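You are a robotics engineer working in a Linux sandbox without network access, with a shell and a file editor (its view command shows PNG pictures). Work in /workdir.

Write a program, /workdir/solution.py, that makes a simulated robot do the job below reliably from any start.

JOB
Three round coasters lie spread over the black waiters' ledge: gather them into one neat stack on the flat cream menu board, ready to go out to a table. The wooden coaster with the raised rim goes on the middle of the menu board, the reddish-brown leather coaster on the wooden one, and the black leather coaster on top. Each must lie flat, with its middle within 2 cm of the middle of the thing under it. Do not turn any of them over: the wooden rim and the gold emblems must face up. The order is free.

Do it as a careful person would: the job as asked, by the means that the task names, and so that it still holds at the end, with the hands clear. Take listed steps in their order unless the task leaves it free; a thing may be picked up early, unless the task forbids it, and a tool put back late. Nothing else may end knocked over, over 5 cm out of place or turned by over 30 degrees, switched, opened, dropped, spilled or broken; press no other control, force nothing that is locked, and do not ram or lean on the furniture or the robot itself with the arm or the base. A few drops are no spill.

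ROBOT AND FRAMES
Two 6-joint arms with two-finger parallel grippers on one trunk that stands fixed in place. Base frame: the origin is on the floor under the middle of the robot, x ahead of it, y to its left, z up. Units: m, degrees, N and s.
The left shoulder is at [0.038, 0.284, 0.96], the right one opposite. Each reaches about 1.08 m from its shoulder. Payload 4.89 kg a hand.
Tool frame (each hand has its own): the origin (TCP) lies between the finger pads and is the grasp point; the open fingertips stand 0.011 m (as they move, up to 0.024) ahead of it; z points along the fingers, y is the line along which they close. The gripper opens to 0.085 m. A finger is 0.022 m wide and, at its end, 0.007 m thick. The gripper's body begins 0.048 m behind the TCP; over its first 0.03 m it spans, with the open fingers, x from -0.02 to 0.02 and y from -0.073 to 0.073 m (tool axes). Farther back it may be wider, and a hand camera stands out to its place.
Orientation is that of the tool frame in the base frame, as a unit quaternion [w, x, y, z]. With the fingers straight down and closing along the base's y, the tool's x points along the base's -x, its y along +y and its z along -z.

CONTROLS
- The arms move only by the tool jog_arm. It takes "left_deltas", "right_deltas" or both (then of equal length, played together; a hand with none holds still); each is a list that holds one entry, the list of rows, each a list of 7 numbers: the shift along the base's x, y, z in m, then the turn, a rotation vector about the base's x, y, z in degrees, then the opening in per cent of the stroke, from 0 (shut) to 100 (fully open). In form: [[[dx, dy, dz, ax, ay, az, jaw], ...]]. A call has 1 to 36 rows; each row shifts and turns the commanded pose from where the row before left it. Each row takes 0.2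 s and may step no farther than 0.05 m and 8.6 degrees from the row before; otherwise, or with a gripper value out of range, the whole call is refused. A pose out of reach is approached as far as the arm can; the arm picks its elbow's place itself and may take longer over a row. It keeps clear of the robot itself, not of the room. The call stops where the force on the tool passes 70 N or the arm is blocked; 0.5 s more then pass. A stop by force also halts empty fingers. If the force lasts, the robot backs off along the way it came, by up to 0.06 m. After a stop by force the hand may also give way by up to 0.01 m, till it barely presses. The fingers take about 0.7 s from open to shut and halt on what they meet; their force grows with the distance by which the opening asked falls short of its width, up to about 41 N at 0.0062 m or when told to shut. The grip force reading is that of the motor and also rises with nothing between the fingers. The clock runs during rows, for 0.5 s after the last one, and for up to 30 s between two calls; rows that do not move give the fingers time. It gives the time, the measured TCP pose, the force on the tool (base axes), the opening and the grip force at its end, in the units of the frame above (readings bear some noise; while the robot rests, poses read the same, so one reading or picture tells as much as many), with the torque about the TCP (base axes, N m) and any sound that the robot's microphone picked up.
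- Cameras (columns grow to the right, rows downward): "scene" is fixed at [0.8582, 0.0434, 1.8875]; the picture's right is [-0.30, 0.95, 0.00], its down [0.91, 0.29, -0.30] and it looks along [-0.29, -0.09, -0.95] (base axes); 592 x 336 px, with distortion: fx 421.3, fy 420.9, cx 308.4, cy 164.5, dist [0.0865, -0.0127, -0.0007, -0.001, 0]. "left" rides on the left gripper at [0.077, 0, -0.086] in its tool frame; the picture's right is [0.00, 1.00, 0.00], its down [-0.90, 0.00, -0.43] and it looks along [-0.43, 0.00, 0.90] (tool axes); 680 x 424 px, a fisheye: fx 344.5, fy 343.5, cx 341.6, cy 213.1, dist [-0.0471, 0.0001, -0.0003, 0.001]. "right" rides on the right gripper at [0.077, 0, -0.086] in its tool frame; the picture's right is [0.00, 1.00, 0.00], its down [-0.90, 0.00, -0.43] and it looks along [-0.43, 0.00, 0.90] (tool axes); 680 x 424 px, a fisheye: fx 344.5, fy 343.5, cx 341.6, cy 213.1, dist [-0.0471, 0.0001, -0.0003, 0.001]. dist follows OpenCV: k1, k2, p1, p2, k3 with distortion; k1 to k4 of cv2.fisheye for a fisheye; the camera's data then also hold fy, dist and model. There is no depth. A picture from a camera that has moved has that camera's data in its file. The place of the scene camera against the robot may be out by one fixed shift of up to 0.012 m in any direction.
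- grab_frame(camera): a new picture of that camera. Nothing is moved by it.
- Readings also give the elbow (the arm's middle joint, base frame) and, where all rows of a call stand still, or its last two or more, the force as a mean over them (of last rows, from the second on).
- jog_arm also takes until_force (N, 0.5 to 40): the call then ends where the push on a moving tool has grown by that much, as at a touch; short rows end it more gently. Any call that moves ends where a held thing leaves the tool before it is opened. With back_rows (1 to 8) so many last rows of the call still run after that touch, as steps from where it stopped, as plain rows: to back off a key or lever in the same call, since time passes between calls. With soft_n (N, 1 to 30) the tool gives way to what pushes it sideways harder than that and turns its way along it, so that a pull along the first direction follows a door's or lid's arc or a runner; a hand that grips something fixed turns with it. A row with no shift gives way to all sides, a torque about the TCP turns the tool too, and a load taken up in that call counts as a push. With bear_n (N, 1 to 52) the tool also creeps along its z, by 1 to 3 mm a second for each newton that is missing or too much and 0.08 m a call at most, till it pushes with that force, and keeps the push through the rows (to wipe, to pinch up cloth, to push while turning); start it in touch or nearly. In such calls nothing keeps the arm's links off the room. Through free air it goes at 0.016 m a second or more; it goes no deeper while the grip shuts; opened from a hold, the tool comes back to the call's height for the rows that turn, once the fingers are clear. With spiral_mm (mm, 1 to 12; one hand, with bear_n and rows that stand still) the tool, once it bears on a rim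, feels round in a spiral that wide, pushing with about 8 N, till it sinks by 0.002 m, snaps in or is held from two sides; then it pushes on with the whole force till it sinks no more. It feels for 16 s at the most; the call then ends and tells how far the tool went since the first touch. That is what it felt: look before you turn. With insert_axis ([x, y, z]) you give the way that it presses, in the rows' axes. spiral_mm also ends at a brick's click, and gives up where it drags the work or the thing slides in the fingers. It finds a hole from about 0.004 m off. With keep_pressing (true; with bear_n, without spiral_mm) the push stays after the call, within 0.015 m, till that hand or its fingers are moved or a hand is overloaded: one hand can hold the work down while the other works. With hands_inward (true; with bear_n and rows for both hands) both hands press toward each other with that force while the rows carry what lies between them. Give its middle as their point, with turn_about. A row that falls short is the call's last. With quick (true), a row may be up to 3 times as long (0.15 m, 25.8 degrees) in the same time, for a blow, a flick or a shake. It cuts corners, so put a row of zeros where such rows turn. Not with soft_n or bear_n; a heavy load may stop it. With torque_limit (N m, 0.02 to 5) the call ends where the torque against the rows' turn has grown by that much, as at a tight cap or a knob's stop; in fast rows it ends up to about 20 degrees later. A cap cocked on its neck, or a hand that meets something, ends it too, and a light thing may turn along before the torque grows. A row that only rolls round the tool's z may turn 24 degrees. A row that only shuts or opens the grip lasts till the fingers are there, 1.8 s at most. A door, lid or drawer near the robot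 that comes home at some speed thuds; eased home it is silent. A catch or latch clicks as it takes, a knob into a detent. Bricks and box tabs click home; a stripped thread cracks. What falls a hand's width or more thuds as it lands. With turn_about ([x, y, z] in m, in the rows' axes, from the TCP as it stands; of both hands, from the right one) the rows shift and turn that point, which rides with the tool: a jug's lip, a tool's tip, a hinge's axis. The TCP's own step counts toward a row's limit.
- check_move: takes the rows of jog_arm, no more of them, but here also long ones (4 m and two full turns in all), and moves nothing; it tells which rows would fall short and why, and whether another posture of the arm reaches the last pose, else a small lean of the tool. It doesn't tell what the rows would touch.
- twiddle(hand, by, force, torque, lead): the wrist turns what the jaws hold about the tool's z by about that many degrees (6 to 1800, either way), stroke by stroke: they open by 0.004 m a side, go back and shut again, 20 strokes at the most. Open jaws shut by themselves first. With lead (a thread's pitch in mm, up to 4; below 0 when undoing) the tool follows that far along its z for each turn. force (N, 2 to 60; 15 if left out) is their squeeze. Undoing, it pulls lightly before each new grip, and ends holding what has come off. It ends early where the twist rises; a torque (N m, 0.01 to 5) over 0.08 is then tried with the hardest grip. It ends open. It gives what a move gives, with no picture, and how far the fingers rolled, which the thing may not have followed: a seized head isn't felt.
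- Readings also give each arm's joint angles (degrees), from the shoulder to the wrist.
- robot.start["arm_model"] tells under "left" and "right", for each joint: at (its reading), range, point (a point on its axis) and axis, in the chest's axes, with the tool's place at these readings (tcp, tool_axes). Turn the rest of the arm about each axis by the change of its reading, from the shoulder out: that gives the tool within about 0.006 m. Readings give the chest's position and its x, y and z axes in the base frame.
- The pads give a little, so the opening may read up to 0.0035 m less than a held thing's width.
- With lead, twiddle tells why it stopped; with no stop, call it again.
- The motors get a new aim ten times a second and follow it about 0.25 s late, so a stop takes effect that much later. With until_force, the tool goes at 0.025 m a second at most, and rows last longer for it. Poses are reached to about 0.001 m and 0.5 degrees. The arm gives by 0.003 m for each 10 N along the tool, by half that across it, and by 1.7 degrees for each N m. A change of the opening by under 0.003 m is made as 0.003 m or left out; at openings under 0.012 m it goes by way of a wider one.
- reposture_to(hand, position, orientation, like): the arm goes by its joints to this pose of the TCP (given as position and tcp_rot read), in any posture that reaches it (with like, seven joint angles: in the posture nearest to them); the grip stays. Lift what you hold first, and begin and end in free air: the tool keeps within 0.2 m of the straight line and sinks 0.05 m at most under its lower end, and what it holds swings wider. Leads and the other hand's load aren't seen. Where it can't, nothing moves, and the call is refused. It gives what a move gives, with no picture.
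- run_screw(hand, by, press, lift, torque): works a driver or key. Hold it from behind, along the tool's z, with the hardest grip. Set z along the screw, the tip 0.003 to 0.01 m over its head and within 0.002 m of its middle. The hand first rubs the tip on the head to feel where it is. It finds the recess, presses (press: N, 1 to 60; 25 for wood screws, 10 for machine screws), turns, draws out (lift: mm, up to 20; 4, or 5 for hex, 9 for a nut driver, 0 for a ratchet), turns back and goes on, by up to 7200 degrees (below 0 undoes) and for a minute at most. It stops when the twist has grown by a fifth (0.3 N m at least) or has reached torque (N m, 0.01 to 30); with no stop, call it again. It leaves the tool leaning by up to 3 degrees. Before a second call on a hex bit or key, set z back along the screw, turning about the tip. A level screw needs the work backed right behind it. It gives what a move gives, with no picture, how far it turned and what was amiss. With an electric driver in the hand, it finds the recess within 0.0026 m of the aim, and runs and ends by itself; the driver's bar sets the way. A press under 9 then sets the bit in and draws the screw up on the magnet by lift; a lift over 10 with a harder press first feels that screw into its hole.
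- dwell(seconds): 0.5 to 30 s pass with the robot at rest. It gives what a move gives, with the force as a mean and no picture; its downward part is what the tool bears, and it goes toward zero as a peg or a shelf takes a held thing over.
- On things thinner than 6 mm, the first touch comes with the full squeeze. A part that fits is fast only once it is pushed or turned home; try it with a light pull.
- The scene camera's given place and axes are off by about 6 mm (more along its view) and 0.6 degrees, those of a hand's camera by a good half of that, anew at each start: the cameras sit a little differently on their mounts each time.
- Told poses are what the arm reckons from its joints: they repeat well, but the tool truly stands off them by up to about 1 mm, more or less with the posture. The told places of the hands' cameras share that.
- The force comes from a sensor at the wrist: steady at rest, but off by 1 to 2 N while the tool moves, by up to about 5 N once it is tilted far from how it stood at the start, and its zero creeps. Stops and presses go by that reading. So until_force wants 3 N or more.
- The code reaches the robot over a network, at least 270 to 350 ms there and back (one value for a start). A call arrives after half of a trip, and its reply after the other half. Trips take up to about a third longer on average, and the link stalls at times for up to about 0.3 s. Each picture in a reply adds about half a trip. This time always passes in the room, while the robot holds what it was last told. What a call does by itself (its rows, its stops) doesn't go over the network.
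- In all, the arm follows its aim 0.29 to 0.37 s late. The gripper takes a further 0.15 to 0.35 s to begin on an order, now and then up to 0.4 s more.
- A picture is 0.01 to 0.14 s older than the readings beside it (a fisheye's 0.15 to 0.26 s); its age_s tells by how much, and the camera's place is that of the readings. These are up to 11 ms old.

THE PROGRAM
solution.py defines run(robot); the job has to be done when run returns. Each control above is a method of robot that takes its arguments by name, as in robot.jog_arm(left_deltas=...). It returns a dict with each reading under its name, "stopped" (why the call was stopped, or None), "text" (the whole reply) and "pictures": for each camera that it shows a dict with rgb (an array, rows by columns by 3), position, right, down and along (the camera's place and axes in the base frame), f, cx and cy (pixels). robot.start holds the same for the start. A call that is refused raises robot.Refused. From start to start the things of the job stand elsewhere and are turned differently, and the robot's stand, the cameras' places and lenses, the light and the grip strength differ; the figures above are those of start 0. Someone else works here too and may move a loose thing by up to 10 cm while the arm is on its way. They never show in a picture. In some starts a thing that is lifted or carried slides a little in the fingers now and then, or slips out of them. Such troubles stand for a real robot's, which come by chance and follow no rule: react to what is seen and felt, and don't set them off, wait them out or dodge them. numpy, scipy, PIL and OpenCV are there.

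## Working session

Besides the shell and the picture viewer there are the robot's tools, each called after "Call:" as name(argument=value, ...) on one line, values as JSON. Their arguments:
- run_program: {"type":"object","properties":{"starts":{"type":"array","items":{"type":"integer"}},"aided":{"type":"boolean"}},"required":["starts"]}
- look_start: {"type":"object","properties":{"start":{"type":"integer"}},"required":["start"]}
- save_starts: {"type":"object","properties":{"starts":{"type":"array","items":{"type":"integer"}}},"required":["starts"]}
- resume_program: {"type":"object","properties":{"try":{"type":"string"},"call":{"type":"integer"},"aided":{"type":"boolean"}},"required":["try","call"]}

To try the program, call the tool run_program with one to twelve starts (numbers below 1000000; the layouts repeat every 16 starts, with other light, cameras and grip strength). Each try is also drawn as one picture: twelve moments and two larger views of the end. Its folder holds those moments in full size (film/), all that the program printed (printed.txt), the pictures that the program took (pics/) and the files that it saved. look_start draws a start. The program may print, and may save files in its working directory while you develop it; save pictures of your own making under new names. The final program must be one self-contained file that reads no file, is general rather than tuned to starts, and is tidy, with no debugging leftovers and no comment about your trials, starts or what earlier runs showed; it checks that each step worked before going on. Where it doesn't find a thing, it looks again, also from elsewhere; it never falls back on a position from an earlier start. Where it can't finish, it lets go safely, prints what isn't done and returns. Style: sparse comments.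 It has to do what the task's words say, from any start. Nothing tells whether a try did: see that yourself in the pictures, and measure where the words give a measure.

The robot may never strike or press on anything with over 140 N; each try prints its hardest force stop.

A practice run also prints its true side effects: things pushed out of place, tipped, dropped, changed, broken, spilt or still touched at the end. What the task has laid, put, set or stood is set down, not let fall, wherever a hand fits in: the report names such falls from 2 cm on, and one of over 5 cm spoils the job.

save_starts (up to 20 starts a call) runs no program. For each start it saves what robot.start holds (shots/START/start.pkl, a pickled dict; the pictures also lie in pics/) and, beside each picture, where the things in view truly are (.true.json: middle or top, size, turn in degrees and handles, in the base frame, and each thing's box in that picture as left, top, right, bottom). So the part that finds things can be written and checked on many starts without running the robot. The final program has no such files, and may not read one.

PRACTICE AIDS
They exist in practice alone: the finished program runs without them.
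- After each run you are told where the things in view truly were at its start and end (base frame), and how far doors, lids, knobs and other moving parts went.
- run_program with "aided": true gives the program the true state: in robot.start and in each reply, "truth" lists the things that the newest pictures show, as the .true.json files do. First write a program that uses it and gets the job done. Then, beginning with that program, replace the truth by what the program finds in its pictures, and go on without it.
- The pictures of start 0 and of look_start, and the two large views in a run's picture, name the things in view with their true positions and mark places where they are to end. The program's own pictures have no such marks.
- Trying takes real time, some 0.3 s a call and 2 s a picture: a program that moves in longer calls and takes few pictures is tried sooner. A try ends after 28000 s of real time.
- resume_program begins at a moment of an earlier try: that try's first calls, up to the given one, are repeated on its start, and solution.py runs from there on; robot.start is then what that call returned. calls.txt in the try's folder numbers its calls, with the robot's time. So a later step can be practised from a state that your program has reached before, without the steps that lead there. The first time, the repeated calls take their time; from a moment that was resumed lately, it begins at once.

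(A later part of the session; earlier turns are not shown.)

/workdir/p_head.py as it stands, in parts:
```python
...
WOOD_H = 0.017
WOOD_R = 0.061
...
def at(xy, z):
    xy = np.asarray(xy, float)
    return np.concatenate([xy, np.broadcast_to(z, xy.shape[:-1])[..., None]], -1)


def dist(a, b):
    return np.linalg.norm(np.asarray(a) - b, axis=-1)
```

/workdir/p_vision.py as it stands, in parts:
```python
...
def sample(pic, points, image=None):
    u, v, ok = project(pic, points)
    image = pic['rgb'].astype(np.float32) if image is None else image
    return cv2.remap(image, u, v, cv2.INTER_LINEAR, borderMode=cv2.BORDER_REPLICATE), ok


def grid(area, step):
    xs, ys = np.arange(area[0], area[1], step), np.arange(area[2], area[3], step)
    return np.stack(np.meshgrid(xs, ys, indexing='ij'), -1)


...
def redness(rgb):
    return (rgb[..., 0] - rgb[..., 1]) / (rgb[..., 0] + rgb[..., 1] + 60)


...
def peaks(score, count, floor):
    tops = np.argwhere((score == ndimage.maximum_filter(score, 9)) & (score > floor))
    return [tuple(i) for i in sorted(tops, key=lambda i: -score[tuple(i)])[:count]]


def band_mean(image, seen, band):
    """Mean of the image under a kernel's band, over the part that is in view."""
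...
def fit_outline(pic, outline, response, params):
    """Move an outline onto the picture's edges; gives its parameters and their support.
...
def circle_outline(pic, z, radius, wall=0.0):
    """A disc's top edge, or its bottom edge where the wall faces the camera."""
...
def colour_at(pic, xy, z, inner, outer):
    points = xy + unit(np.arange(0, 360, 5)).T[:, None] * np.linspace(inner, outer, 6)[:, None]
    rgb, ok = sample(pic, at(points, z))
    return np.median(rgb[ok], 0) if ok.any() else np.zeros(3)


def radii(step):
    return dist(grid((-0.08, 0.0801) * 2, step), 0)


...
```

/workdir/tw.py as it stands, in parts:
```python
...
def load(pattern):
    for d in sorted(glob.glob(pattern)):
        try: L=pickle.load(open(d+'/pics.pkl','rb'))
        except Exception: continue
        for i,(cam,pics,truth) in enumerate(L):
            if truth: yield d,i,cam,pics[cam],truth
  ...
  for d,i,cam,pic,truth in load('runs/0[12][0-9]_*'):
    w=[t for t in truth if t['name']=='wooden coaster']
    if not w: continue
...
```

View /workdir/v/pv.png

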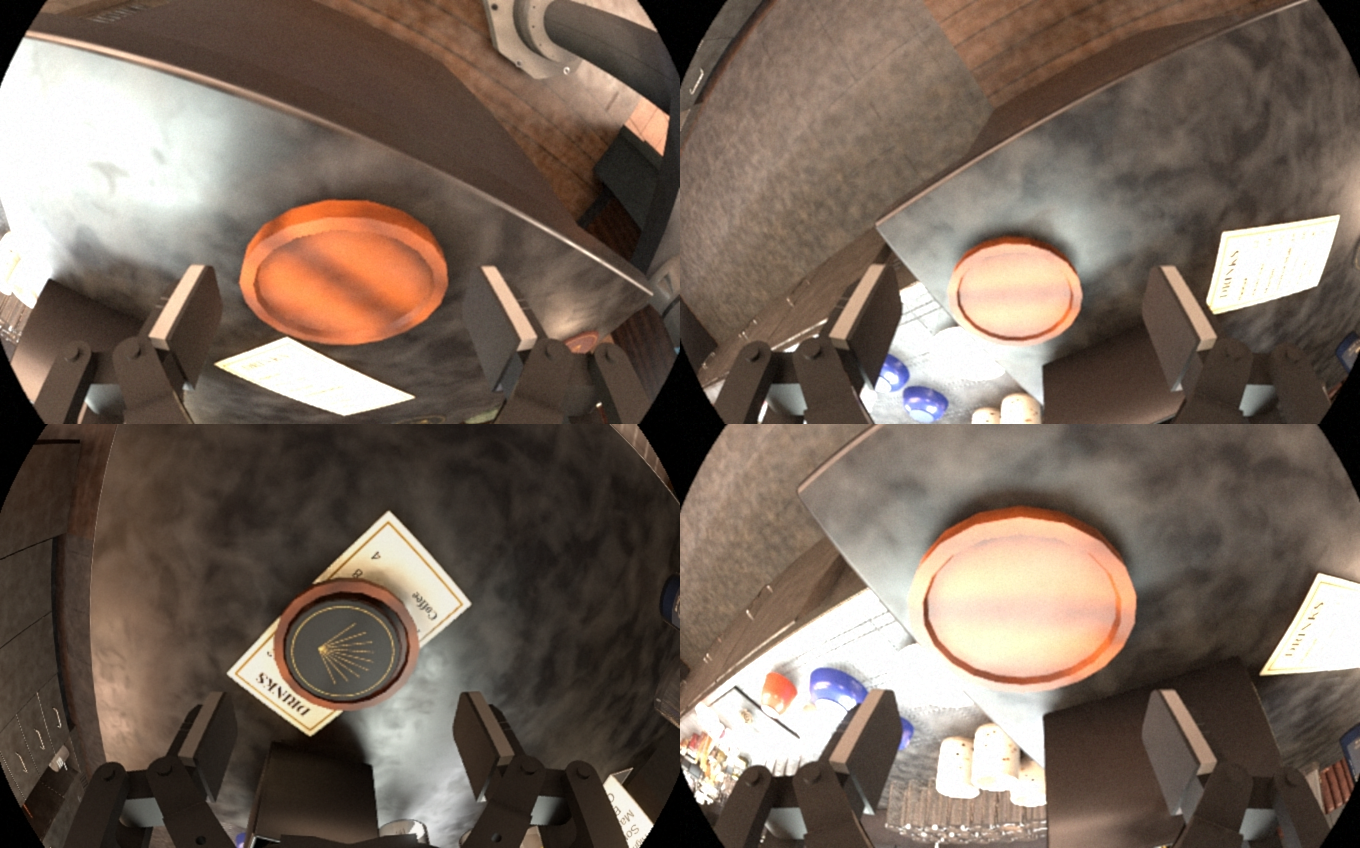

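```bash
cd /workdir && cat > tw2.py <<'E'
from tw import *
for run,idx in (('012_start5',33),('019_start5',27),('020_start53',19),('020_start55',9),('020_start55',14),('020_start52',11),('019_start5',6),('019_start13',16)):
  for d,i,cam,pic,truth in load('runs/'+run):
    if i!=idx: continue
    c=np.array([t for t in truth if t['name']=='wooden coaster'][0]['centre']); z=c[2]+0.0085
    area=(c[:2,None]+(-0.2,0.2)).ravel(); step=0.002
    xy = grid(area, step); rgb, seen = sample(pic, at(xy, z)); red, r = redness(rgb), radii(step)
    score = (band_mean(red, seen, (r > 0.05) & (r < 0.06)) - band_mean(red, seen, (r > 0.064) & (r < 0.074)))
    for k in peaks(score,4,0.03):
        if dist(xy[k],c[:2])>0.03: continue
        cap = max(0.09, 0.9 * redness(colour_at(pic, xy[k], z, 0.051, 0.057)))
        def edge(rgb, n):
            level = np.minimum(redness(rgb), cap)
            return (level[:, :-2 * n] - level[:, 2 * n:]) / 0.03
        p,fr,sh=fit_outline(pic,circle_outline(pic,z,WOOD_R-0.0005,WOOD_H),edge,(*xy[k],0))
        print(run,i,(xy[k]-c[:2]).round(3),score[k].round(3),'cap',round(cap,2),(p-(*c[:2],0)).round(4),round(fr,2),round(sh,2),redness(colour_at(pic,p[:2],z,0.052,0.058)))
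    P=at(grid((c[0]-0.1,c[0]+0.1,c[1]-0.1,c[1]+0.1),0.0006),z); im=sample(pic,P)[0]
    IM=globals().setdefault('IM',[]); IM.append(np.vstack([im,np.repeat(np.clip(redness(im)*800,0,255)[...,None],3,2)])[:666,:333])
cv2.imwrite('v/pv.png',np.vstack([np.hstack(IM[:4]),np.hstack(IM[4:])])[...,::-1].astype(np.uint8))
E
python3 tw2.py
```

```text
012_start5 33 [0.002 0.006] 0.11 cap 0.17 [ 0.0019 -0.0023  0.0008] 0.63 0.63 0.17867392
019_start5 27 [0.002 0.008] 0.107 cap 0.17 [ 0.0016 -0.0031  0.0011] 0.53 0.53 0.16738829
020_start53 19 [0.002 0.014] 0.127 cap 0.18 [ 0.0009  0.0037 -0.0009] 0.6 0.6 0.18925631
020_start55 9 [-0.004 -0.002] 0.094 cap 0.09 [0.0011 0.0022 0.003 ] 0.49 0.49 0.11811158
020_start55 14 [-0.004 -0.014] 0.113 cap 0.23 [-0.0005 -0.0068 -0.0042] 0.33 0.28 0.24331442
020_start55 14 [0.006 0.012] 0.098 cap 0.21 [0.0032 0.0051 0.0072] 0.96 0.76 0.23000751
020_start52 11 [-0.01  -0.002] 0.16 cap 0.14 [-0.0052  0.     -0.0002] 0.86 0.86 0.12371082
019_start5 6 [-0.002  0.004] 0.092 cap 0.18 [ 0.0012 -0.0078  0.0024] 0.84 0.8 0.19460303
019_start13 16 [-0.012  0.004] 0.143 cap 0.19 [-0.0086  0.0064 -0.0027] 0.65 0.46 0.19393684
```

View /workdir/v/pv.png

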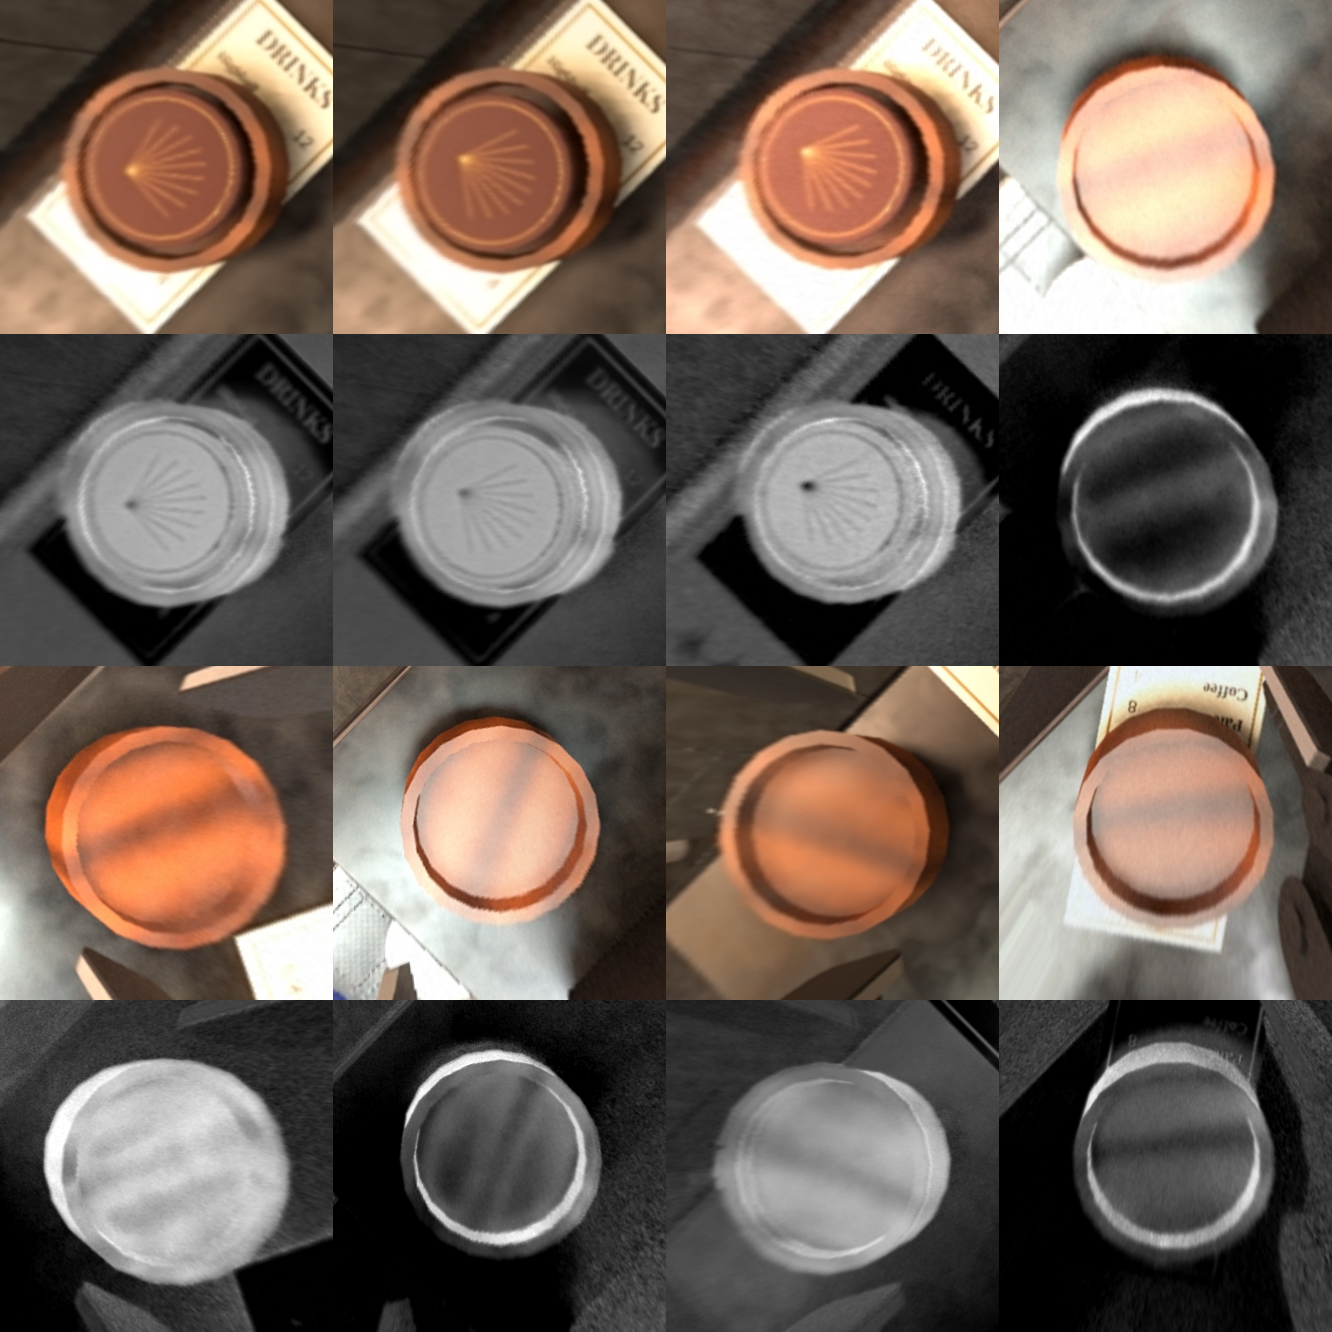

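```bash
cd /workdir && ls && cat p_head.py p_vision.py
```

```text
__pycache__
build.sh
chk.py
e1.py
e10.py
e11.py
e12.py
e13.py
e14.py
e2.py
e3.py
e4.py
e5.py
e6.py
e7.py
e8.py
e9.py
lib.py
mont.py
old
p_debug.py
p_head.py
p_job.py
p_plan.py
p_room.py
p_vision.py
pics
pv.py
runs
shots
solution.py
st.py
start0
t_reach.py
tp.py
tp2.py
tp3.py
tr.py
tv.py
tw.py
tw2.py
tw3.py
v
vis.py
"""Stack three coasters on the menu board.

All three are wider than the jaws, so each is carried between the two hands. One that
lies out of their reach, or too near something else, is first drawn clear with a fingertip.
"""
from collections import Counter, namedtuple

import cv2
import numpy as np
from scipy import ndimage
from scipy.spatial import ConvexHull
from scipy.spatial.transform import Rotation

LEDGE_Z = 0.95
THIN = 0.004
WOOD_H = 0.017
WOOD_R = 0.061
LEATHER_R = 0.047
RING_R = 0.041
BOARD_HALF = np.array([0.105, 0.055])
AREA = (0.32, 1.04, -0.46, 0.54)

RADIUS = {'board': BOARD_HALF[1], 'wood': WOOD_R, 'red': LEATHER_R, 'black': LEATHER_R}
HEIGHT = {'board': THIN, 'wood': WOOD_H, 'red': THIN, 'black': THIN}
UNDER = {'wood': 'board', 'red': 'wood', 'black': 'red'}
LEATHER = ('red', 'black')
LABEL = {'board': 'menu board', 'wood': 'wooden coaster',
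         'red': 'reddish-brown coaster', 'black': 'black coaster'}

HANDS = ('left', 'right')
ARM_ROOT = {'left': np.array([0.06, 0.42, 0.96]), 'right': np.array([0.06, -0.42, 0.96])}
PARK = {'left': np.array([0.45, 0.45, 1.22]), 'right': np.array([0.45, -0.45, 1.22])}
UP = np.array([0.0, 0.0, 1.0])
STROKE = 0.085
ROOMY = 0.03
CAMERA = np.array([0.077, 0.0, -0.086])

Thing = namedtuple('Thing', 'xy angle quality')


def unit(deg):
    return np.array([np.cos(np.radians(deg)), np.sin(np.radians(deg))])


def bearing(v):
    return float(np.degrees(np.arctan2(v[1], v[0])))


def at(xy, z):
    xy = np.asarray(xy, float)
    return np.concatenate([xy, np.broadcast_to(z, xy.shape[:-1])[..., None]], -1)


def dist(a, b):
    return np.linalg.norm(np.asarray(a) - b, axis=-1)


# ---------------------------------------------------------------- pictures

def project(pic, points):
    """Pixel places of base-frame points, and whether the picture shows them."""
    d = points - np.asarray(pic['position'])
    x, y, z = (d @ np.asarray(pic[k]) for k in ('right', 'down', 'along'))
    k = pic['dist']
    if pic['model'] == 'fisheye':
        r = np.hypot(x, y) + 1e-12
        t = np.arctan2(r, z)
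        t2 = t * t
        s = t * (1 + t2 * (k[0] + t2 * (k[1] + t2 * (k[2] + t2 * k[3])))) / r
        a, b = x * s, y * s
        fingers = (np.abs(a) > 0.29) & (b > 0.13 + 0.7 * np.maximum(np.abs(a) - 0.45, 0))
        ok = (t < 1.0) & (b < 0.54) & ~fingers
    else:
        x, y = x / np.maximum(z, 1e-6), y / np.maximum(z, 1e-6)
        r2 = x * x + y * y
        s = 1 + r2 * (k[0] + r2 * (k[1] + r2 * k[4]))
        a = x * s + 2 * k[2] * x * y + k[3] * (r2 + 2 * x * x)
        b = y * s + k[2] * (r2 + 2 * y * y) + 2 * k[3] * x * y
        ok = (z > 0) & (r2 < 1.5)
    u, v = pic['cx'] + pic['f'] * a, pic['cy'] + pic['fy'] * b
    h, w = pic['rgb'].shape[:2]
    ok &= (u >= 0) & (u <= w - 1) & (v >= 0) & (v <= h - 1)
    return u.astype(np.float32), v.astype(np.float32), ok


def sample(pic, points, image=None):
    u, v, ok = project(pic, points)
    image = pic['rgb'].astype(np.float32) if image is None else image
    return cv2.remap(image, u, v, cv2.INTER_LINEAR, borderMode=cv2.BORDER_REPLICATE), ok


def grid(area, step):
    xs, ys = np.arange(area[0], area[1], step), np.arange(area[2], area[3], step)
    return np.stack(np.meshgrid(xs, ys, indexing='ij'), -1)


def brightness(rgb):
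    return np.log(rgb[..., 1] + 12)


def redness(rgb):
    return (rgb[..., 0] - rgb[..., 1]) / (rgb[..., 0] + rgb[..., 1] + 60)


def pixel_size(pic, xy):
    return dist(at(xy, LEDGE_Z), pic['position']) / pic['f']


def peaks(score, count, floor):
    tops = np.argwhere((score == ndimage.maximum_filter(score, 9)) & (score > floor))
    return [tuple(i) for i in sorted(tops, key=lambda i: -score[tuple(i)])[:count]]


def band_mean(image, seen, band):
    """Mean of the image under a kernel's band, over the part that is in view."""
    band = band.astype(np.float32) / band.sum()
    seen = seen.astype(np.float32)
    total, share = (cv2.filter2D(a, -1, band, borderType=cv2.BORDER_CONSTANT)
                    for a in (image * seen, seen))
    return total / np.maximum(share, 0.45)


def fit_outline(pic, outline, response, params):
    """Move an outline onto the picture's edges; gives its parameters and their support.

    outline(params) gives points, outward normals and how each point moves along
    its normal with each parameter; response(rgb, n) rates profiles across it.
    """
    params = np.array(params, float)
    px = pixel_size(pic, params[:2])
    step = 0.0005
    gap = int(round(np.clip(1.7 * px, 0.0025, 0.0045) / step))
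    for reach in (0.008, 0.004, 0.004):
        points, normals, moves = outline(params)
        n = int(reach / step)
        offsets = np.arange(-n - gap, n + gap + 1) * step
        rgb, ok = sample(pic, points[:, None] + offsets[:, None] * at(normals, 0)[:, None])
        rating = response(cv2.blur(rgb, (3, 1)), gap)
        seen = ok.all(1)
        usable = seen & (rating.max(1) > 1)
        if usable.sum() < 12:
            return params, 0.0, 0.0
        shift = offsets[gap + rating.argmax(1)]
        weight = usable.astype(float)
        tolerance = max(0.0012, 0.6 * px)
        for scale in (4, 3, 2, 1.5, 1, 1):
            normal = moves.T @ (moves * weight[:, None]) + 0.05 * np.diag((moves**2).mean(0))
            change = np.linalg.solve(normal, moves.T @ (shift * weight))
            error = shift - moves @ change
            weight = usable / (1 + (error / (scale * tolerance))**2)**2
        params += change
    support = usable & (np.abs(error) < 1.5 * tolerance)
    return params, support.sum() / seen.sum(), support.mean()


def circle_outline(pic, z, radius, wall=0.0):
    """A disc's top edge, or its bottom edge where the wall faces the camera."""
    normals = unit(np.arange(0, 360, 3)).T

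    def outline(p):
        rim = p[:2] + normals * (radius + p[2])
        facing = ((pic['position'][:2] - rim) * normals).sum(1) > 0
        return at(rim, z - wall * facing), normals, np.c_[normals, np.ones(len(normals))]
    return outline


def board_outline(p):
    long, short = unit(np.degrees(p[2])), unit(np.degrees(p[2]) + 90)
    rim, normals = [], []
    for along, across, (a, b) in ((long, short, BOARD_HALF), (short, long, BOARD_HALF[::-1])):
        for side in (-1, 1):
            for t in np.arange(-a + 0.005, a - 0.004, 0.005):
                rim.append(along * t + across * side * b * (1 + p[3]))
                normals.append(across * side)
    rim, normals = np.array(rim), np.array(normals)
    turn = rim[:, 0] * normals[:, 1] - rim[:, 1] * normals[:, 0]
    return at(p[:2] + rim, LEDGE_Z + THIN), normals, np.c_[normals, turn, (rim * normals).sum(1)]


def colour_at(pic, xy, z, inner, outer):
    points = xy + unit(np.arange(0, 360, 5)).T[:, None] * np.linspace(inner, outer, 6)[:, None]
    rgb, ok = sample(pic, at(points, z))
    return np.median(rgb[ok], 0) if ok.any() else np.zeros(3)


def radii(step):
    return dist(grid((-0.08, 0.0801) * 2, step), 0)


def find_board(pic, area):
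    step = 0.004
    xy = grid(area, step)
    rgb, seen = sample(pic, at(xy, LEDGE_Z + THIN))
    pale = np.clip((rgb.min(2) - 60) / 100, 0, 1)
    offsets = grid((-0.136, 0.1361) * 2, step)
    angles = np.arange(0, 180, 5)
    scores = []
    for angle in angles:
        out = (np.abs(offsets @ np.c_[unit(angle), unit(angle + 90)]) - BOARD_HALF).max(-1)
        scores.append(band_mean(pale, seen, (out < 0) & (out > -0.014))
                      - band_mean(pale, seen, (out > 0) & (out < 0.014)))
    scores = np.array(scores)

    def edge(rgb, n):
        level = np.log(rgb.min(2) + 12)
        return (level[:, :-2 * n] - level[:, 2 * n:]) / 0.2 * (rgb.min(2)[:, :-2 * n] > 100)

    found = []
    for i in peaks(scores.max(0), 3, 0.15):
        start = (*xy[i], np.radians(angles[scores[:, i[0], i[1]].argmax()]), 0)
        p, fraction, share = fit_outline(pic, board_outline, edge, start)
        if fraction > 0.6 and share > 0.5 and abs(p[3]) < 0.07:
            found.append(Thing(p[:2], np.degrees(p[2]), share))
    return max(found, key=lambda t: t.quality, default=None)


def find_wood(pic, area, z):
    step = 0.002
    xy = grid(area, step)
    rgb, seen = sample(pic, at(xy, z))
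    red, r = redness(rgb), radii(step)
    score = (band_mean(red, seen, (r > 0.05) & (r < 0.06))
             - band_mean(red, seen, (r > 0.064) & (r < 0.074)))

    found = []
    for i in peaks(score, 4, 0.03):
        # Glare pales the rim's top; with the colour capped, its darker inner wall makes no edge.
        cap = max(0.09, 0.9 * redness(colour_at(pic, xy[i], z, 0.051, 0.057)))

        def edge(rgb, n):
            level = np.minimum(redness(rgb), cap)
            return (level[:, :-2 * n] - level[:, 2 * n:]) / 0.03

        outline = circle_outline(pic, z, WOOD_R - 0.0005, WOOD_H)
        p, fraction, share = fit_outline(pic, outline, edge, (*xy[i], 0))
        rim = colour_at(pic, p[:2], z, 0.052, 0.058)
        if fraction > 0.6 and share > 0.35 and abs(p[2]) < 0.006 and redness(rim) > 0.07:
            found.append(Thing(p[:2], 0, share))
    return max(found, key=lambda t: t.quality, default=None)


def find_rings(pic, area, z):
    """Leather coasters, known by their gold rings, as (colour, thing)."""
    step = 0.002
    xy = grid(area, step)
    rgb, seen = sample(pic, at(xy, z), cv2.GaussianBlur(pic['rgb'].astype(np.float32), (0, 0), 0.6))
    thin = cv2.morphologyEx(brightness(rgb), cv2.MORPH_TOPHAT, np.ones((4, 4), np.uint8))
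    thin, r = np.minimum(thin, 0.3), radii(step)
    sizes = (-0.003, -0.001, 0.001, 0.003)
    scores = np.array([band_mean(thin, seen, np.abs(r - RING_R - s) < 0.0013)
                       - band_mean(thin, seen, np.abs(np.abs(r - RING_R - s) - 0.0045) < 0.0011)
                       for s in sizes])

    def ridge(rgb, n):
        level = brightness(rgb)
        return (level[:, n:-n] - np.maximum(level[:, :-2 * n], level[:, 2 * n:])) / 0.06

    found = []
    for i in peaks(scores.max(0), 6, 0.02):
        start = (*xy[i], sizes[scores[:, i[0], i[1]].argmax()])
        p, fraction, share = fit_outline(pic, circle_outline(pic, z, RING_R), ridge, start)
        face = colour_at(pic, p[:2], z, 0.02, 0.036)
        if fraction > 0.72 and share > 0.4 and abs(p[2]) < 0.0055:
            if all(dist(p[:2], t.xy) > 0.004 for _, t in found):
                found.append(('red' if redness(face) > 0.11 else 'black', Thing(p[:2], 0, share)))
    return found
```

```bash
cd /workdir && cat p_room.py p_plan.py
```

```text
# ---------------------------------------------------------------- room and arms

def tall_points(pics):
    """Points that stand well above the ledge, by a plane sweep over three views."""
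    ref = pics[1]
    eye = np.asarray(ref['position'])
    ground = at(grid((eye[0], eye[0] + 1.0, eye[1] - 0.5, eye[1] + 0.8), 0.003), LEDGE_Z)
    rays = ground - eye
    greys = [cv2.GaussianBlur(np.sqrt(p['rgb'].astype(np.float32).mean(2) + 8), (0, 0), 0.9)
             for p in pics]

    def mean(a):
        return cv2.blur(a, (9, 9))

    def view(i, scale):
        grey, ok = sample(pics[i], eye + rays * scale, greys[i])
        m = mean(grey)
        return grey, m, mean(grey * grey) - m * m + 0.004, mean(ok.astype(np.float32)) > 0.99

    g0, m0, v0, ok0 = view(1, 1)
    scales = 1 / np.linspace(0.45, 2.3, 56)
    match = np.array([np.minimum(*[(mean(g * g0) - m * m0) / np.sqrt(v * v0) * (ok & ok0)
                                   for g, m, v, ok in (view(0, s), view(2, s))])
                      for s in scales])
    level, best = match.argmax(0), match.max(0)
    rival = np.where(np.abs(np.arange(len(scales))[:, None, None] - level) > 4, match, -1).max(0)
    points = eye + rays * scales[level][..., None]
    tall = (best > 0.82) & (best - rival > 0.1) & (points[..., 2] > LEDGE_Z + 0.045)
    tall &= level < len(scales) - 1
    return points[ndimage.binary_opening(tall, np.ones((3, 3)))]


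class Room:
    """Distance to whatever stands on the ledge."""
    CELL = 0.01
    ORIGIN = np.array([0.2, -0.7, LEDGE_Z])
    SHAPE = (110, 150, 45)

    def __init__(self, points):
        cells = np.round((points - self.ORIGIN) / self.CELL).astype(int)
        cells = cells[((cells >= 0) & (cells < self.SHAPE)).all(1)]
        counts = np.zeros(self.SHAPE)
        np.add.at(counts, tuple(cells.T), 1)
        crowd = ndimage.uniform_filter(counts.sum(2), 13) * 13**2
        solid = (counts > 0) & (crowd > 100)[..., None]
        solid = np.logical_or.accumulate(solid[..., ::-1], 2)[..., ::-1]
        bridge = dist(grid((-6, 7, -6, 7), 1), 0) <= 6
        solid |= ndimage.binary_closing(solid, bridge[..., None])
        solid[-1, -1, 0] = True
        self.field = ndimage.distance_transform_edt(~solid) * self.CELL

    def gap(self, points):
        cells = np.moveaxis((points - self.ORIGIN) / self.CELL, -1, 0)
        return ndimage.map_coordinates(self.field, cells, order=1, mode='nearest')

    def slack(self, hand, tcp, rot, width):
        """Least of the arm's spare reach and the room's gap to hand, camera and wrist."""
        wide = width / 2
        balls = np.array([(0, s * y, z, r) for s in (-1, 1) for y, z, r in (
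            (wide + 0.004, 0.005, 0.014), (wide + 0.01, -0.03, 0.02),
            (0.035 + 0.4 * wide, -0.065, 0.024), (0.035, -0.095, 0.028))]
            + [(0, 0, -0.12, 0.045), (0, 0, -0.17, 0.045), (0.083, 0, -0.097, 0.034)])
        gaps = self.gap(tcp[..., None, :] + rot.apply(balls[:, :3])) - balls[:, 3]
        housings, spare = wrist(hand, tcp, rot)
        return np.min([gaps.min(-1), self.gap(housings).min(0) - 0.06, spare], 0)

    def route(self, hand, start, goal, other):
        """Poses from start to goal, bowed up or aside as far as the room and the other hand ask."""
        angles = np.array([heading_and_lean(rot) for _, rot in (start, goal)])
        count = max(3, dist(start[0], goal[0]) / 0.03, np.ptp(angles, axis=0).max() / 6)
        t = np.linspace(0, 1, int(count) + 2)[1:, None]
        rots = [attitude(*a) for a in angles[0] + t * (angles[1] - angles[0])]
        bows = np.vstack([at(grid((-0.2, 0.11, -0.1, 0.11), 0.05).reshape(-1, 2), z)
                          for z in (0, 0.06, 0.12)])
        tcps = (start[0] + t * (goal[0] - start[0]))[:, None] + (4 * t * (1 - t))[:, None] * bows
        slack = np.min([(self.slack(hand, tcp, rot, STROKE), hand_gap((tcp, rot), other))
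                        for tcp, rot in zip(tcps, rots)], (0, 1))
        best = np.argmax(slack.clip(max=ROOMY) - 0.03 * dist(bows, 0))
        return list(zip(tcps[:, best], rots))

    def viewpoint(self, xy, turn):
        """A hand and a pose for it from which its camera sees xy well."""
        views = []
        for back, height, lean in ((0.13, 0.27, 0), (0.19, 0.28, 8), (0.27, 0.31, 16)):
            for hand in HANDS if xy[1] > -0.11 else HANDS[::-1]:
                heading = bearing(xy - ARM_ROOT[hand][:2]) + turn
                pose = camera_pose(at(xy - back * unit(heading), LEDGE_Z + height), heading, lean)
                views.append((min(self.slack(hand, *pose, STROKE), ROOMY), hand, pose))
        return max(views, key=lambda v: v[0])[1:]


def wrist(hand, tcp, rot):
    """Middles of the three wrist housings, and the reach that the arm has to spare."""
    shoulder = ARM_ROOT[hand]
    side = np.sign(shoulder[1])
    along = rot.apply(UP)
    outer = tcp - 0.242 * along
    d = outer - shoulder
    pan = np.arctan2(d[..., 1], d[..., 0]) + side * np.arcsin(0.134 / dist(d[..., :2], 0).clip(0.14))
    normal = np.stack([-np.sin(pan), np.cos(pan), 0 * pan], -1)
    link = np.cross(along, normal)
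    middle = outer - 0.1 * link / dist(link, 0)[..., None]
    spare = 0.817 - dist(middle + 0.134 * side * normal, shoulder)
    return np.array([outer, middle, middle + 0.127 * side * normal]), spare


def hand_gap(one, other):
    spine = np.outer((0.02, 0.09, 0.16, 0.24), -UP)
    a, b = (tcp[..., None, :] + rot.apply(spine) for tcp, rot in (one, other))
    return dist(a[..., None, :], b).min((-1, -2)) - 0.12


def attitude(heading, lean=0.0):
    """Fingers down and tipped forward by lean; the camera trails behind the heading."""
    return Rotation.from_euler('ZY', [heading, 180 - lean], degrees=True)


def heading_and_lean(rot):
    across = rot.apply([0, 1, 0])
    heading = bearing([across[1], -across[0]])
    return heading, np.degrees(np.arcsin(rot.apply(UP)[:2] @ unit(heading)))


def camera_pose(position, heading, lean):
    rot = attitude(heading, lean)
    return position - rot.apply(CAMERA), rot


# ---------------------------------------------------------------- planning

Grip = namedtuple('Grip', 'jaws leans axes squeeze')
Drag = namedtuple('Drag', 'name spot hand heading')
Carry = namedtuple('Carry', 'lean first_axis last_axis')

GRIP = {'wood': Grip({'left': 0.024, 'right': 0.066}, (15, 24), np.arange(-150, -25, 10), 11),
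        **dict.fromkeys(LEATHER, Grip({'left': 0.018, 'right': 0.044}, (1,), np.arange(-130, -45, 10), 7))}
# The right hand pushes a coaster this far, which seats it between its two fingers.
SEATING = 0.016
STAND_OFF = {'left': SEATING + 0.008, 'right': 0.011}
# Circles, along the grip's axis, that cover a leather coaster and the fingers beside it.
FOOTPRINT = ((-0.076, 0.026), (-SEATING, LEATHER_R), (0, LEATHER_R), (0.058, 0.036))
# A coaster is only moved to places this far inside the part of the ledge that is known.
SURE = 0.035
DRAG_STYLES = (('right', 20), ('left', -20), ('right', -20), ('left', 20))


def fork(name, hand, xy, axis, lean, base, back=0.0):
    """The hands face each other along axis, each with the edges of both fingers on the coaster's wall."""
    heading = axis if hand == 'left' else axis + 180
    width = GRIP[name].jaws[hand]
    s, c = np.sin(np.radians(lean)), np.cos(np.radians(lean))
    tip = np.sqrt(0.057**2 - (width / 2 - 0.006)**2) - 0.0327
    edge_z = base + (0.012 if name == 'wood' else 0.022 * s)
    behind = np.sqrt(RADIUS[name]**2 - width**2 / 4) + 0.011 * c + tip * s + back
    return at(xy - behind * unit(heading), edge_z - 0.011 * s + tip * c), attitude(heading, lean)


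def fingertip(xy, top, heading):
    """Shut fingertips on a thing's top."""
    return at(xy + 0.002 * unit(heading), top + 0.0263), attitude(heading, 20)


class Layout:
    """The things where they were last seen, and the ways to move them."""

    def __init__(self, things, room=None):
        self.things, self.room = things, room
        self.ledge, self.voids = None, []
        self.wood_set_at = None

    def xy(self, name):
        return self.things[name].xy

    def put(self, name, xy):
        self.things[name] = self.things[name]._replace(xy=xy)

    def bottom_up(self):
        """Of two leather coasters that overlap, the one seen more fully lies on top."""
        return sorted(self.things,
                      key=lambda n: (n != 'board', n != 'wood', self.things[n].quality, n == 'black'))

    def outside(self, name, xy):
        thing = self.things[name]
        if name != 'board':
            return dist(xy, thing.xy) - RADIUS[name]
        local = (xy - thing.xy) @ np.c_[unit(thing.angle), unit(thing.angle + 90)]
        over = np.abs(local) - BOARD_HALF
        return dist(over.clip(0), 0) + over.max(-1).clip(max=0)

    def base(self, name, within=0.0):
        """Height of whatever is under a thing's middle, or within some distance of it."""
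        order = self.bottom_up()
        under = [n for n in order[:order.index(name)] if self.outside(n, self.xy(name)) < within]
        return max([LEDGE_Z, *map(self.top, under)])

    def top(self, name):
        return self.base(name) + HEIGHT[name]

    def others(self, name):
        """All things but one and what rides on it."""
        riders = LEATHER if name == 'wood' else ()
        return [n for n in self.things
                if n != name and not (n in riders and dist(self.xy(n), self.xy(name)) < 0.025)]

    def locate(self, pic, centre=None):
        """The things that a picture shows round centre, each at the height of what it lies on."""
        area = AREA if centre is None else (centre[:, None] + (-0.2, 0.2)).ravel()
        wood_z = LEDGE_Z + WOOD_H
        on_wood = centre is not None and self.outside('wood', centre) < 0
        ring_z = wood_z if on_wood else LEDGE_Z + THIN
        found = dict(sorted(find_rings(pic, area, ring_z), key=lambda ring: ring[1].quality),
                     board=find_board(pic, area), wood=find_wood(pic, area, wood_z))
        found = {name: thing for name, thing in found.items() if thing}
        pile = Layout({**self.unseen(), **found})
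        eye = np.asarray(pic['position'])
        for name, thing in found.items():
            taken = {'board': LEDGE_Z + THIN, 'wood': wood_z}.get(name, ring_z)
            scale = (eye[2] - pile.top(name)) / (eye[2] - taken)
            found[name] = thing._replace(xy=eye[:2] + (thing.xy - eye[:2]) * scale)
        return found

    def unseen(self):
        return {name: thing._replace(quality=0) for name, thing in self.things.items()}

    def update(self, pic, centre):
        """Take in a close picture; gives the names of the things that it accounts for."""
        found, old = self.locate(pic, centre), self.things
        if 'wood' in found and self.wood_set_at is not None:
            # The hands know better than the camera where they set the wooden coaster down.
            wood = found['wood'].xy
            if dist(wood, self.wood_set_at) < 0.008:
                found.update({n: t._replace(xy=t.xy + self.wood_set_at - wood)
                              for n, t in found.items() if dist(t.xy, wood) < WOOD_R})
        if found.keys() >= {'wood', 'black'} and 'red' not in found:
            offset = old['red'].xy - old['wood'].xy
            covered = Thing(found['wood'].xy + offset, 0, 0)
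            if dist(offset, 0) < 0.03 and dist(covered.xy, found['black'].xy) < LEATHER_R:
                found['red'] = covered
        self.things = self.unseen()
        for name, thing in found.items():
            if dist(thing.xy, centre) < 0.09 or dist(thing.xy, old[name].xy) > 0.02:
                self.things[name] = thing
        return found.keys()

    def mark_ledge(self):
        """Whatever lies between the things is surely ledge."""
        rim = unit(np.arange(0, 360, 20)).T
        board = self.things['board']
        corners = grid((-1, 2, -1, 2), 2).reshape(-1, 2) * BOARD_HALF
        points = [board.xy + corners @ np.array([unit(board.angle), unit(board.angle + 90)]),
                  *(self.xy(name) + RADIUS[name] * rim for name in UNDER)]
        self.ledge = ConvexHull(np.vstack(points), incremental=True)

    def on_ledge(self, xy):
        """How far inside the known part of the ledge a point lies."""
        return -(at(xy, 1) @ self.ledge.equations.T).max(-1)

    def beyond(self, xy):
        """A point a little farther out from the known ledge than xy."""
        sides = self.ledge.equations
        return xy + 0.05 * sides[np.argmax(sides @ at(xy, 1)), :2]

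    def free_radius(self, name, xy, floor=LEDGE_Z):
        """Distance to anything else that rises above floor."""
        gaps = [np.where(self.top(n) > floor + 0.001, self.outside(n, xy), 1) for n in self.others(name)]
        return np.min([*gaps, self.room.gap(at(xy, LEDGE_Z + 0.02))], 0)

    def free_spots(self, name, margin):
        """Empty places on the known ledge or not far off it."""
        spots = grid(AREA, 0.012).reshape(-1, 2)
        inside = self.on_ledge(spots)
        hopeful = np.all([inside > -0.05, *(dist(spots, void) > 0.08 for void in self.voids)], 0)
        return spots[((inside > SURE) | hopeful) & (self.free_radius(name, spots) > RADIUS[name] + margin)]

    def in_the_way(self, name):
        """A leather coaster that has come to lie on this one or on its place."""
        places = np.array([self.xy(name), self.xy(UNDER[name])])
        for other in self.bottom_up()[::-1]:
            if other in LEATHER and other in self.others(name) and other != UNDER[name]:
                raised = self.base(other, LEATHER_R - 0.005) > LEDGE_Z
                if raised and self.outside(other, places).min() < RADIUS[name]:
                    return other
        return None

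    def skim(self, name, way):
        """Heights for a carried coaster, just above whatever it passes."""
        return 0.008 + np.max([np.where(self.outside(n, way) < RADIUS[name] + 0.045, self.top(n), LEDGE_Z)
                               for n in self.others(name)], 0)

    def grip_slack(self, name, xy, axis, lean):
        return np.min([self.room.gap(at(xy, LEDGE_Z + 0.02)) - RADIUS[name],
                       *(self.room.slack(h, *fork(name, h, xy, axis, lean, LEDGE_Z + 0.008, back), width)
                         for h in HANDS for back, width in ((0, 0), (STAND_OFF[h], STROKE)))], 0)

    def best_slack(self, name, xy):
        grip = GRIP[name]
        return np.max([self.grip_slack(name, xy, a, lean) for a in grip.axes for lean in grip.leans], 0)

    def drags(self, name, spots):
        """For each spot, the best way to draw a thing there and that way's slack."""
        way = np.linspace(self.xy(name), spots, 12)
        slack = np.array([self.room.slack(hand, *fingertip(way, self.top(name), heading), 0.012).min(0)
                          for hand, heading in DRAG_STYLES]).clip(max=ROOMY)
        free = self.free_radius(name, way)
        blocked = free.min(0) < min(free[0, 0], RADIUS[name] + 0.006) - 0.003
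        return ([Drag(name, spot, *DRAG_STYLES[i]) for spot, i in zip(spots, slack.argmax(0))],
                np.where(blocked, -1, slack.max(0)))

    def footing(self, name, spots, axis):
        """Cost of bringing the fingers down beside a coaster; the first spot is where it lies."""
        if name == 'wood':
            return 0.3 * (WOOD_R + 0.02 - self.free_radius(name, spots)).clip(0) * (np.arange(len(spots)) > 0)
        floor = np.r_[self.base(name), np.full(len(spots) - 1, LEDGE_Z)]
        free = np.min([self.free_radius(name, spots + u * unit(axis), floor) - r for u, r in FOOTPRINT], 0)
        ledge = np.min([self.on_ledge(spots + u * unit(axis)) for u, _ in FOOTPRINT], 0)
        return (free < np.where(np.arange(len(spots)), 0.01, 0.003)) + 0.8 * (0.02 - free).clip(0) + 0.8 * (0.022 - ledge).clip(0)

    def plan(self, name, goal, drag_cost, failed=()):
        """The next step toward goal: a Drag, a Carry, or None where there is no room."""
        start, grip = self.xy(name), GRIP[name]
        spots = np.vstack([start, self.free_spots(name, 0.004)])
        spots = spots[dist(spots, start) < 0.3]
        drags, drag_slack = self.drags(name, spots)
        drag_slack[0] = ROOMY
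        far = dist(spots, start)
        doubts = 0.04 * (self.on_ledge(spots) < SURE) + 0.05 * (self.base(name) > LEDGE_Z)
        effort = 0.05 * far + (far > 0) * (drag_cost + doubts)
        footing = np.array([self.footing(name, spots, axis) for axis in grip.axes])
        for spot, axis in failed:
            footing += 0.008 * np.outer(np.abs(grip.axes - axis) < 25, dist(spots, spot) < 0.025)

        way = np.linspace(spots, goal, 9)
        ends = grid((0, len(grip.axes)) * 2, 1).reshape(-1, 2)
        turning = np.linspace(ends[:, 0], ends[:, 1], len(way)).round().astype(int)
        twist = np.abs(grip.axes[ends] + 85).sum(1) + 4 * np.ptp(grip.axes[ends], axis=1)
        cost = effort + footing[ends[:, 0]] + 4e-5 * twist[:, None]
        best, step = -0.5, None
        for rank, lean in enumerate(grip.leans):
            table = np.array([self.grip_slack(name, way, axis, lean) for axis in grip.axes])
            slack = np.minimum(table[turning, np.arange(len(way))[:, None]].min(0), drag_slack)
            score = np.where(slack > 0.002, slack - cost - 0.016 * rank, -1)
            e, s = np.unravel_index(score.argmax(), score.shape)
            if score[e, s] > best:
                best, step = score[e, s], drags[s] if s else Carry(lean, *grip.axes[ends[e]])
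        return step

    def spare_spot(self, name):
        """A free place for a coaster that is in the way."""
        spots = self.free_spots(name, 0.004)
        score = (self.best_slack(name, spots).clip(max=ROOMY) + self.free_radius(name, spots).clip(max=0.1)
                 - 0.05 * dist(spots, self.xy(name)) - (self.on_ledge(spots) < SURE))
        return spots[score.argmax()]

    def clearing(self, name):
        """A Drag that takes a leather coaster on the ledge farther from this one, or None."""
        best, step = 0.02, None
        for other in LEATHER:
            if other != name and self.base(other) == LEDGE_Z:
                spots = np.vstack([self.xy(other), self.free_spots(other, 0.015)])
                drags, slack = self.drags(other, spots)
                apart = dist(spots, self.xy(name)).clip(max=0.25)
                gain = apart - apart[0] - 0.2 * dist(spots, spots[0]) - (slack < 0.005)
                gain -= 0.05 * (self.on_ledge(spots) < SURE)
                if gain.max() > best:
                    best, step = gain.max(), drags[gain.argmax()]
        return step

    def board_shift(self):
        """A short Drag that brings the board to where both hands can work on it, if it needs one."""
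        board = self.xy('board')
        spots = board + grid((-0.04, 0.041) * 2, 0.01).reshape(-1, 2)
        spots = spots[np.argsort(dist(spots, board))][:49]
        slack = np.minimum(self.best_slack('wood', spots), self.best_slack('red', spots))
        drags, drag_slack = self.drags('board', spots)
        score = slack.clip(max=0.02) - 0.05 * dist(spots, board) - (drag_slack < 0.002)
        return drags[score.argmax()] if slack[0] < 0.006 and score.argmax() else None
```

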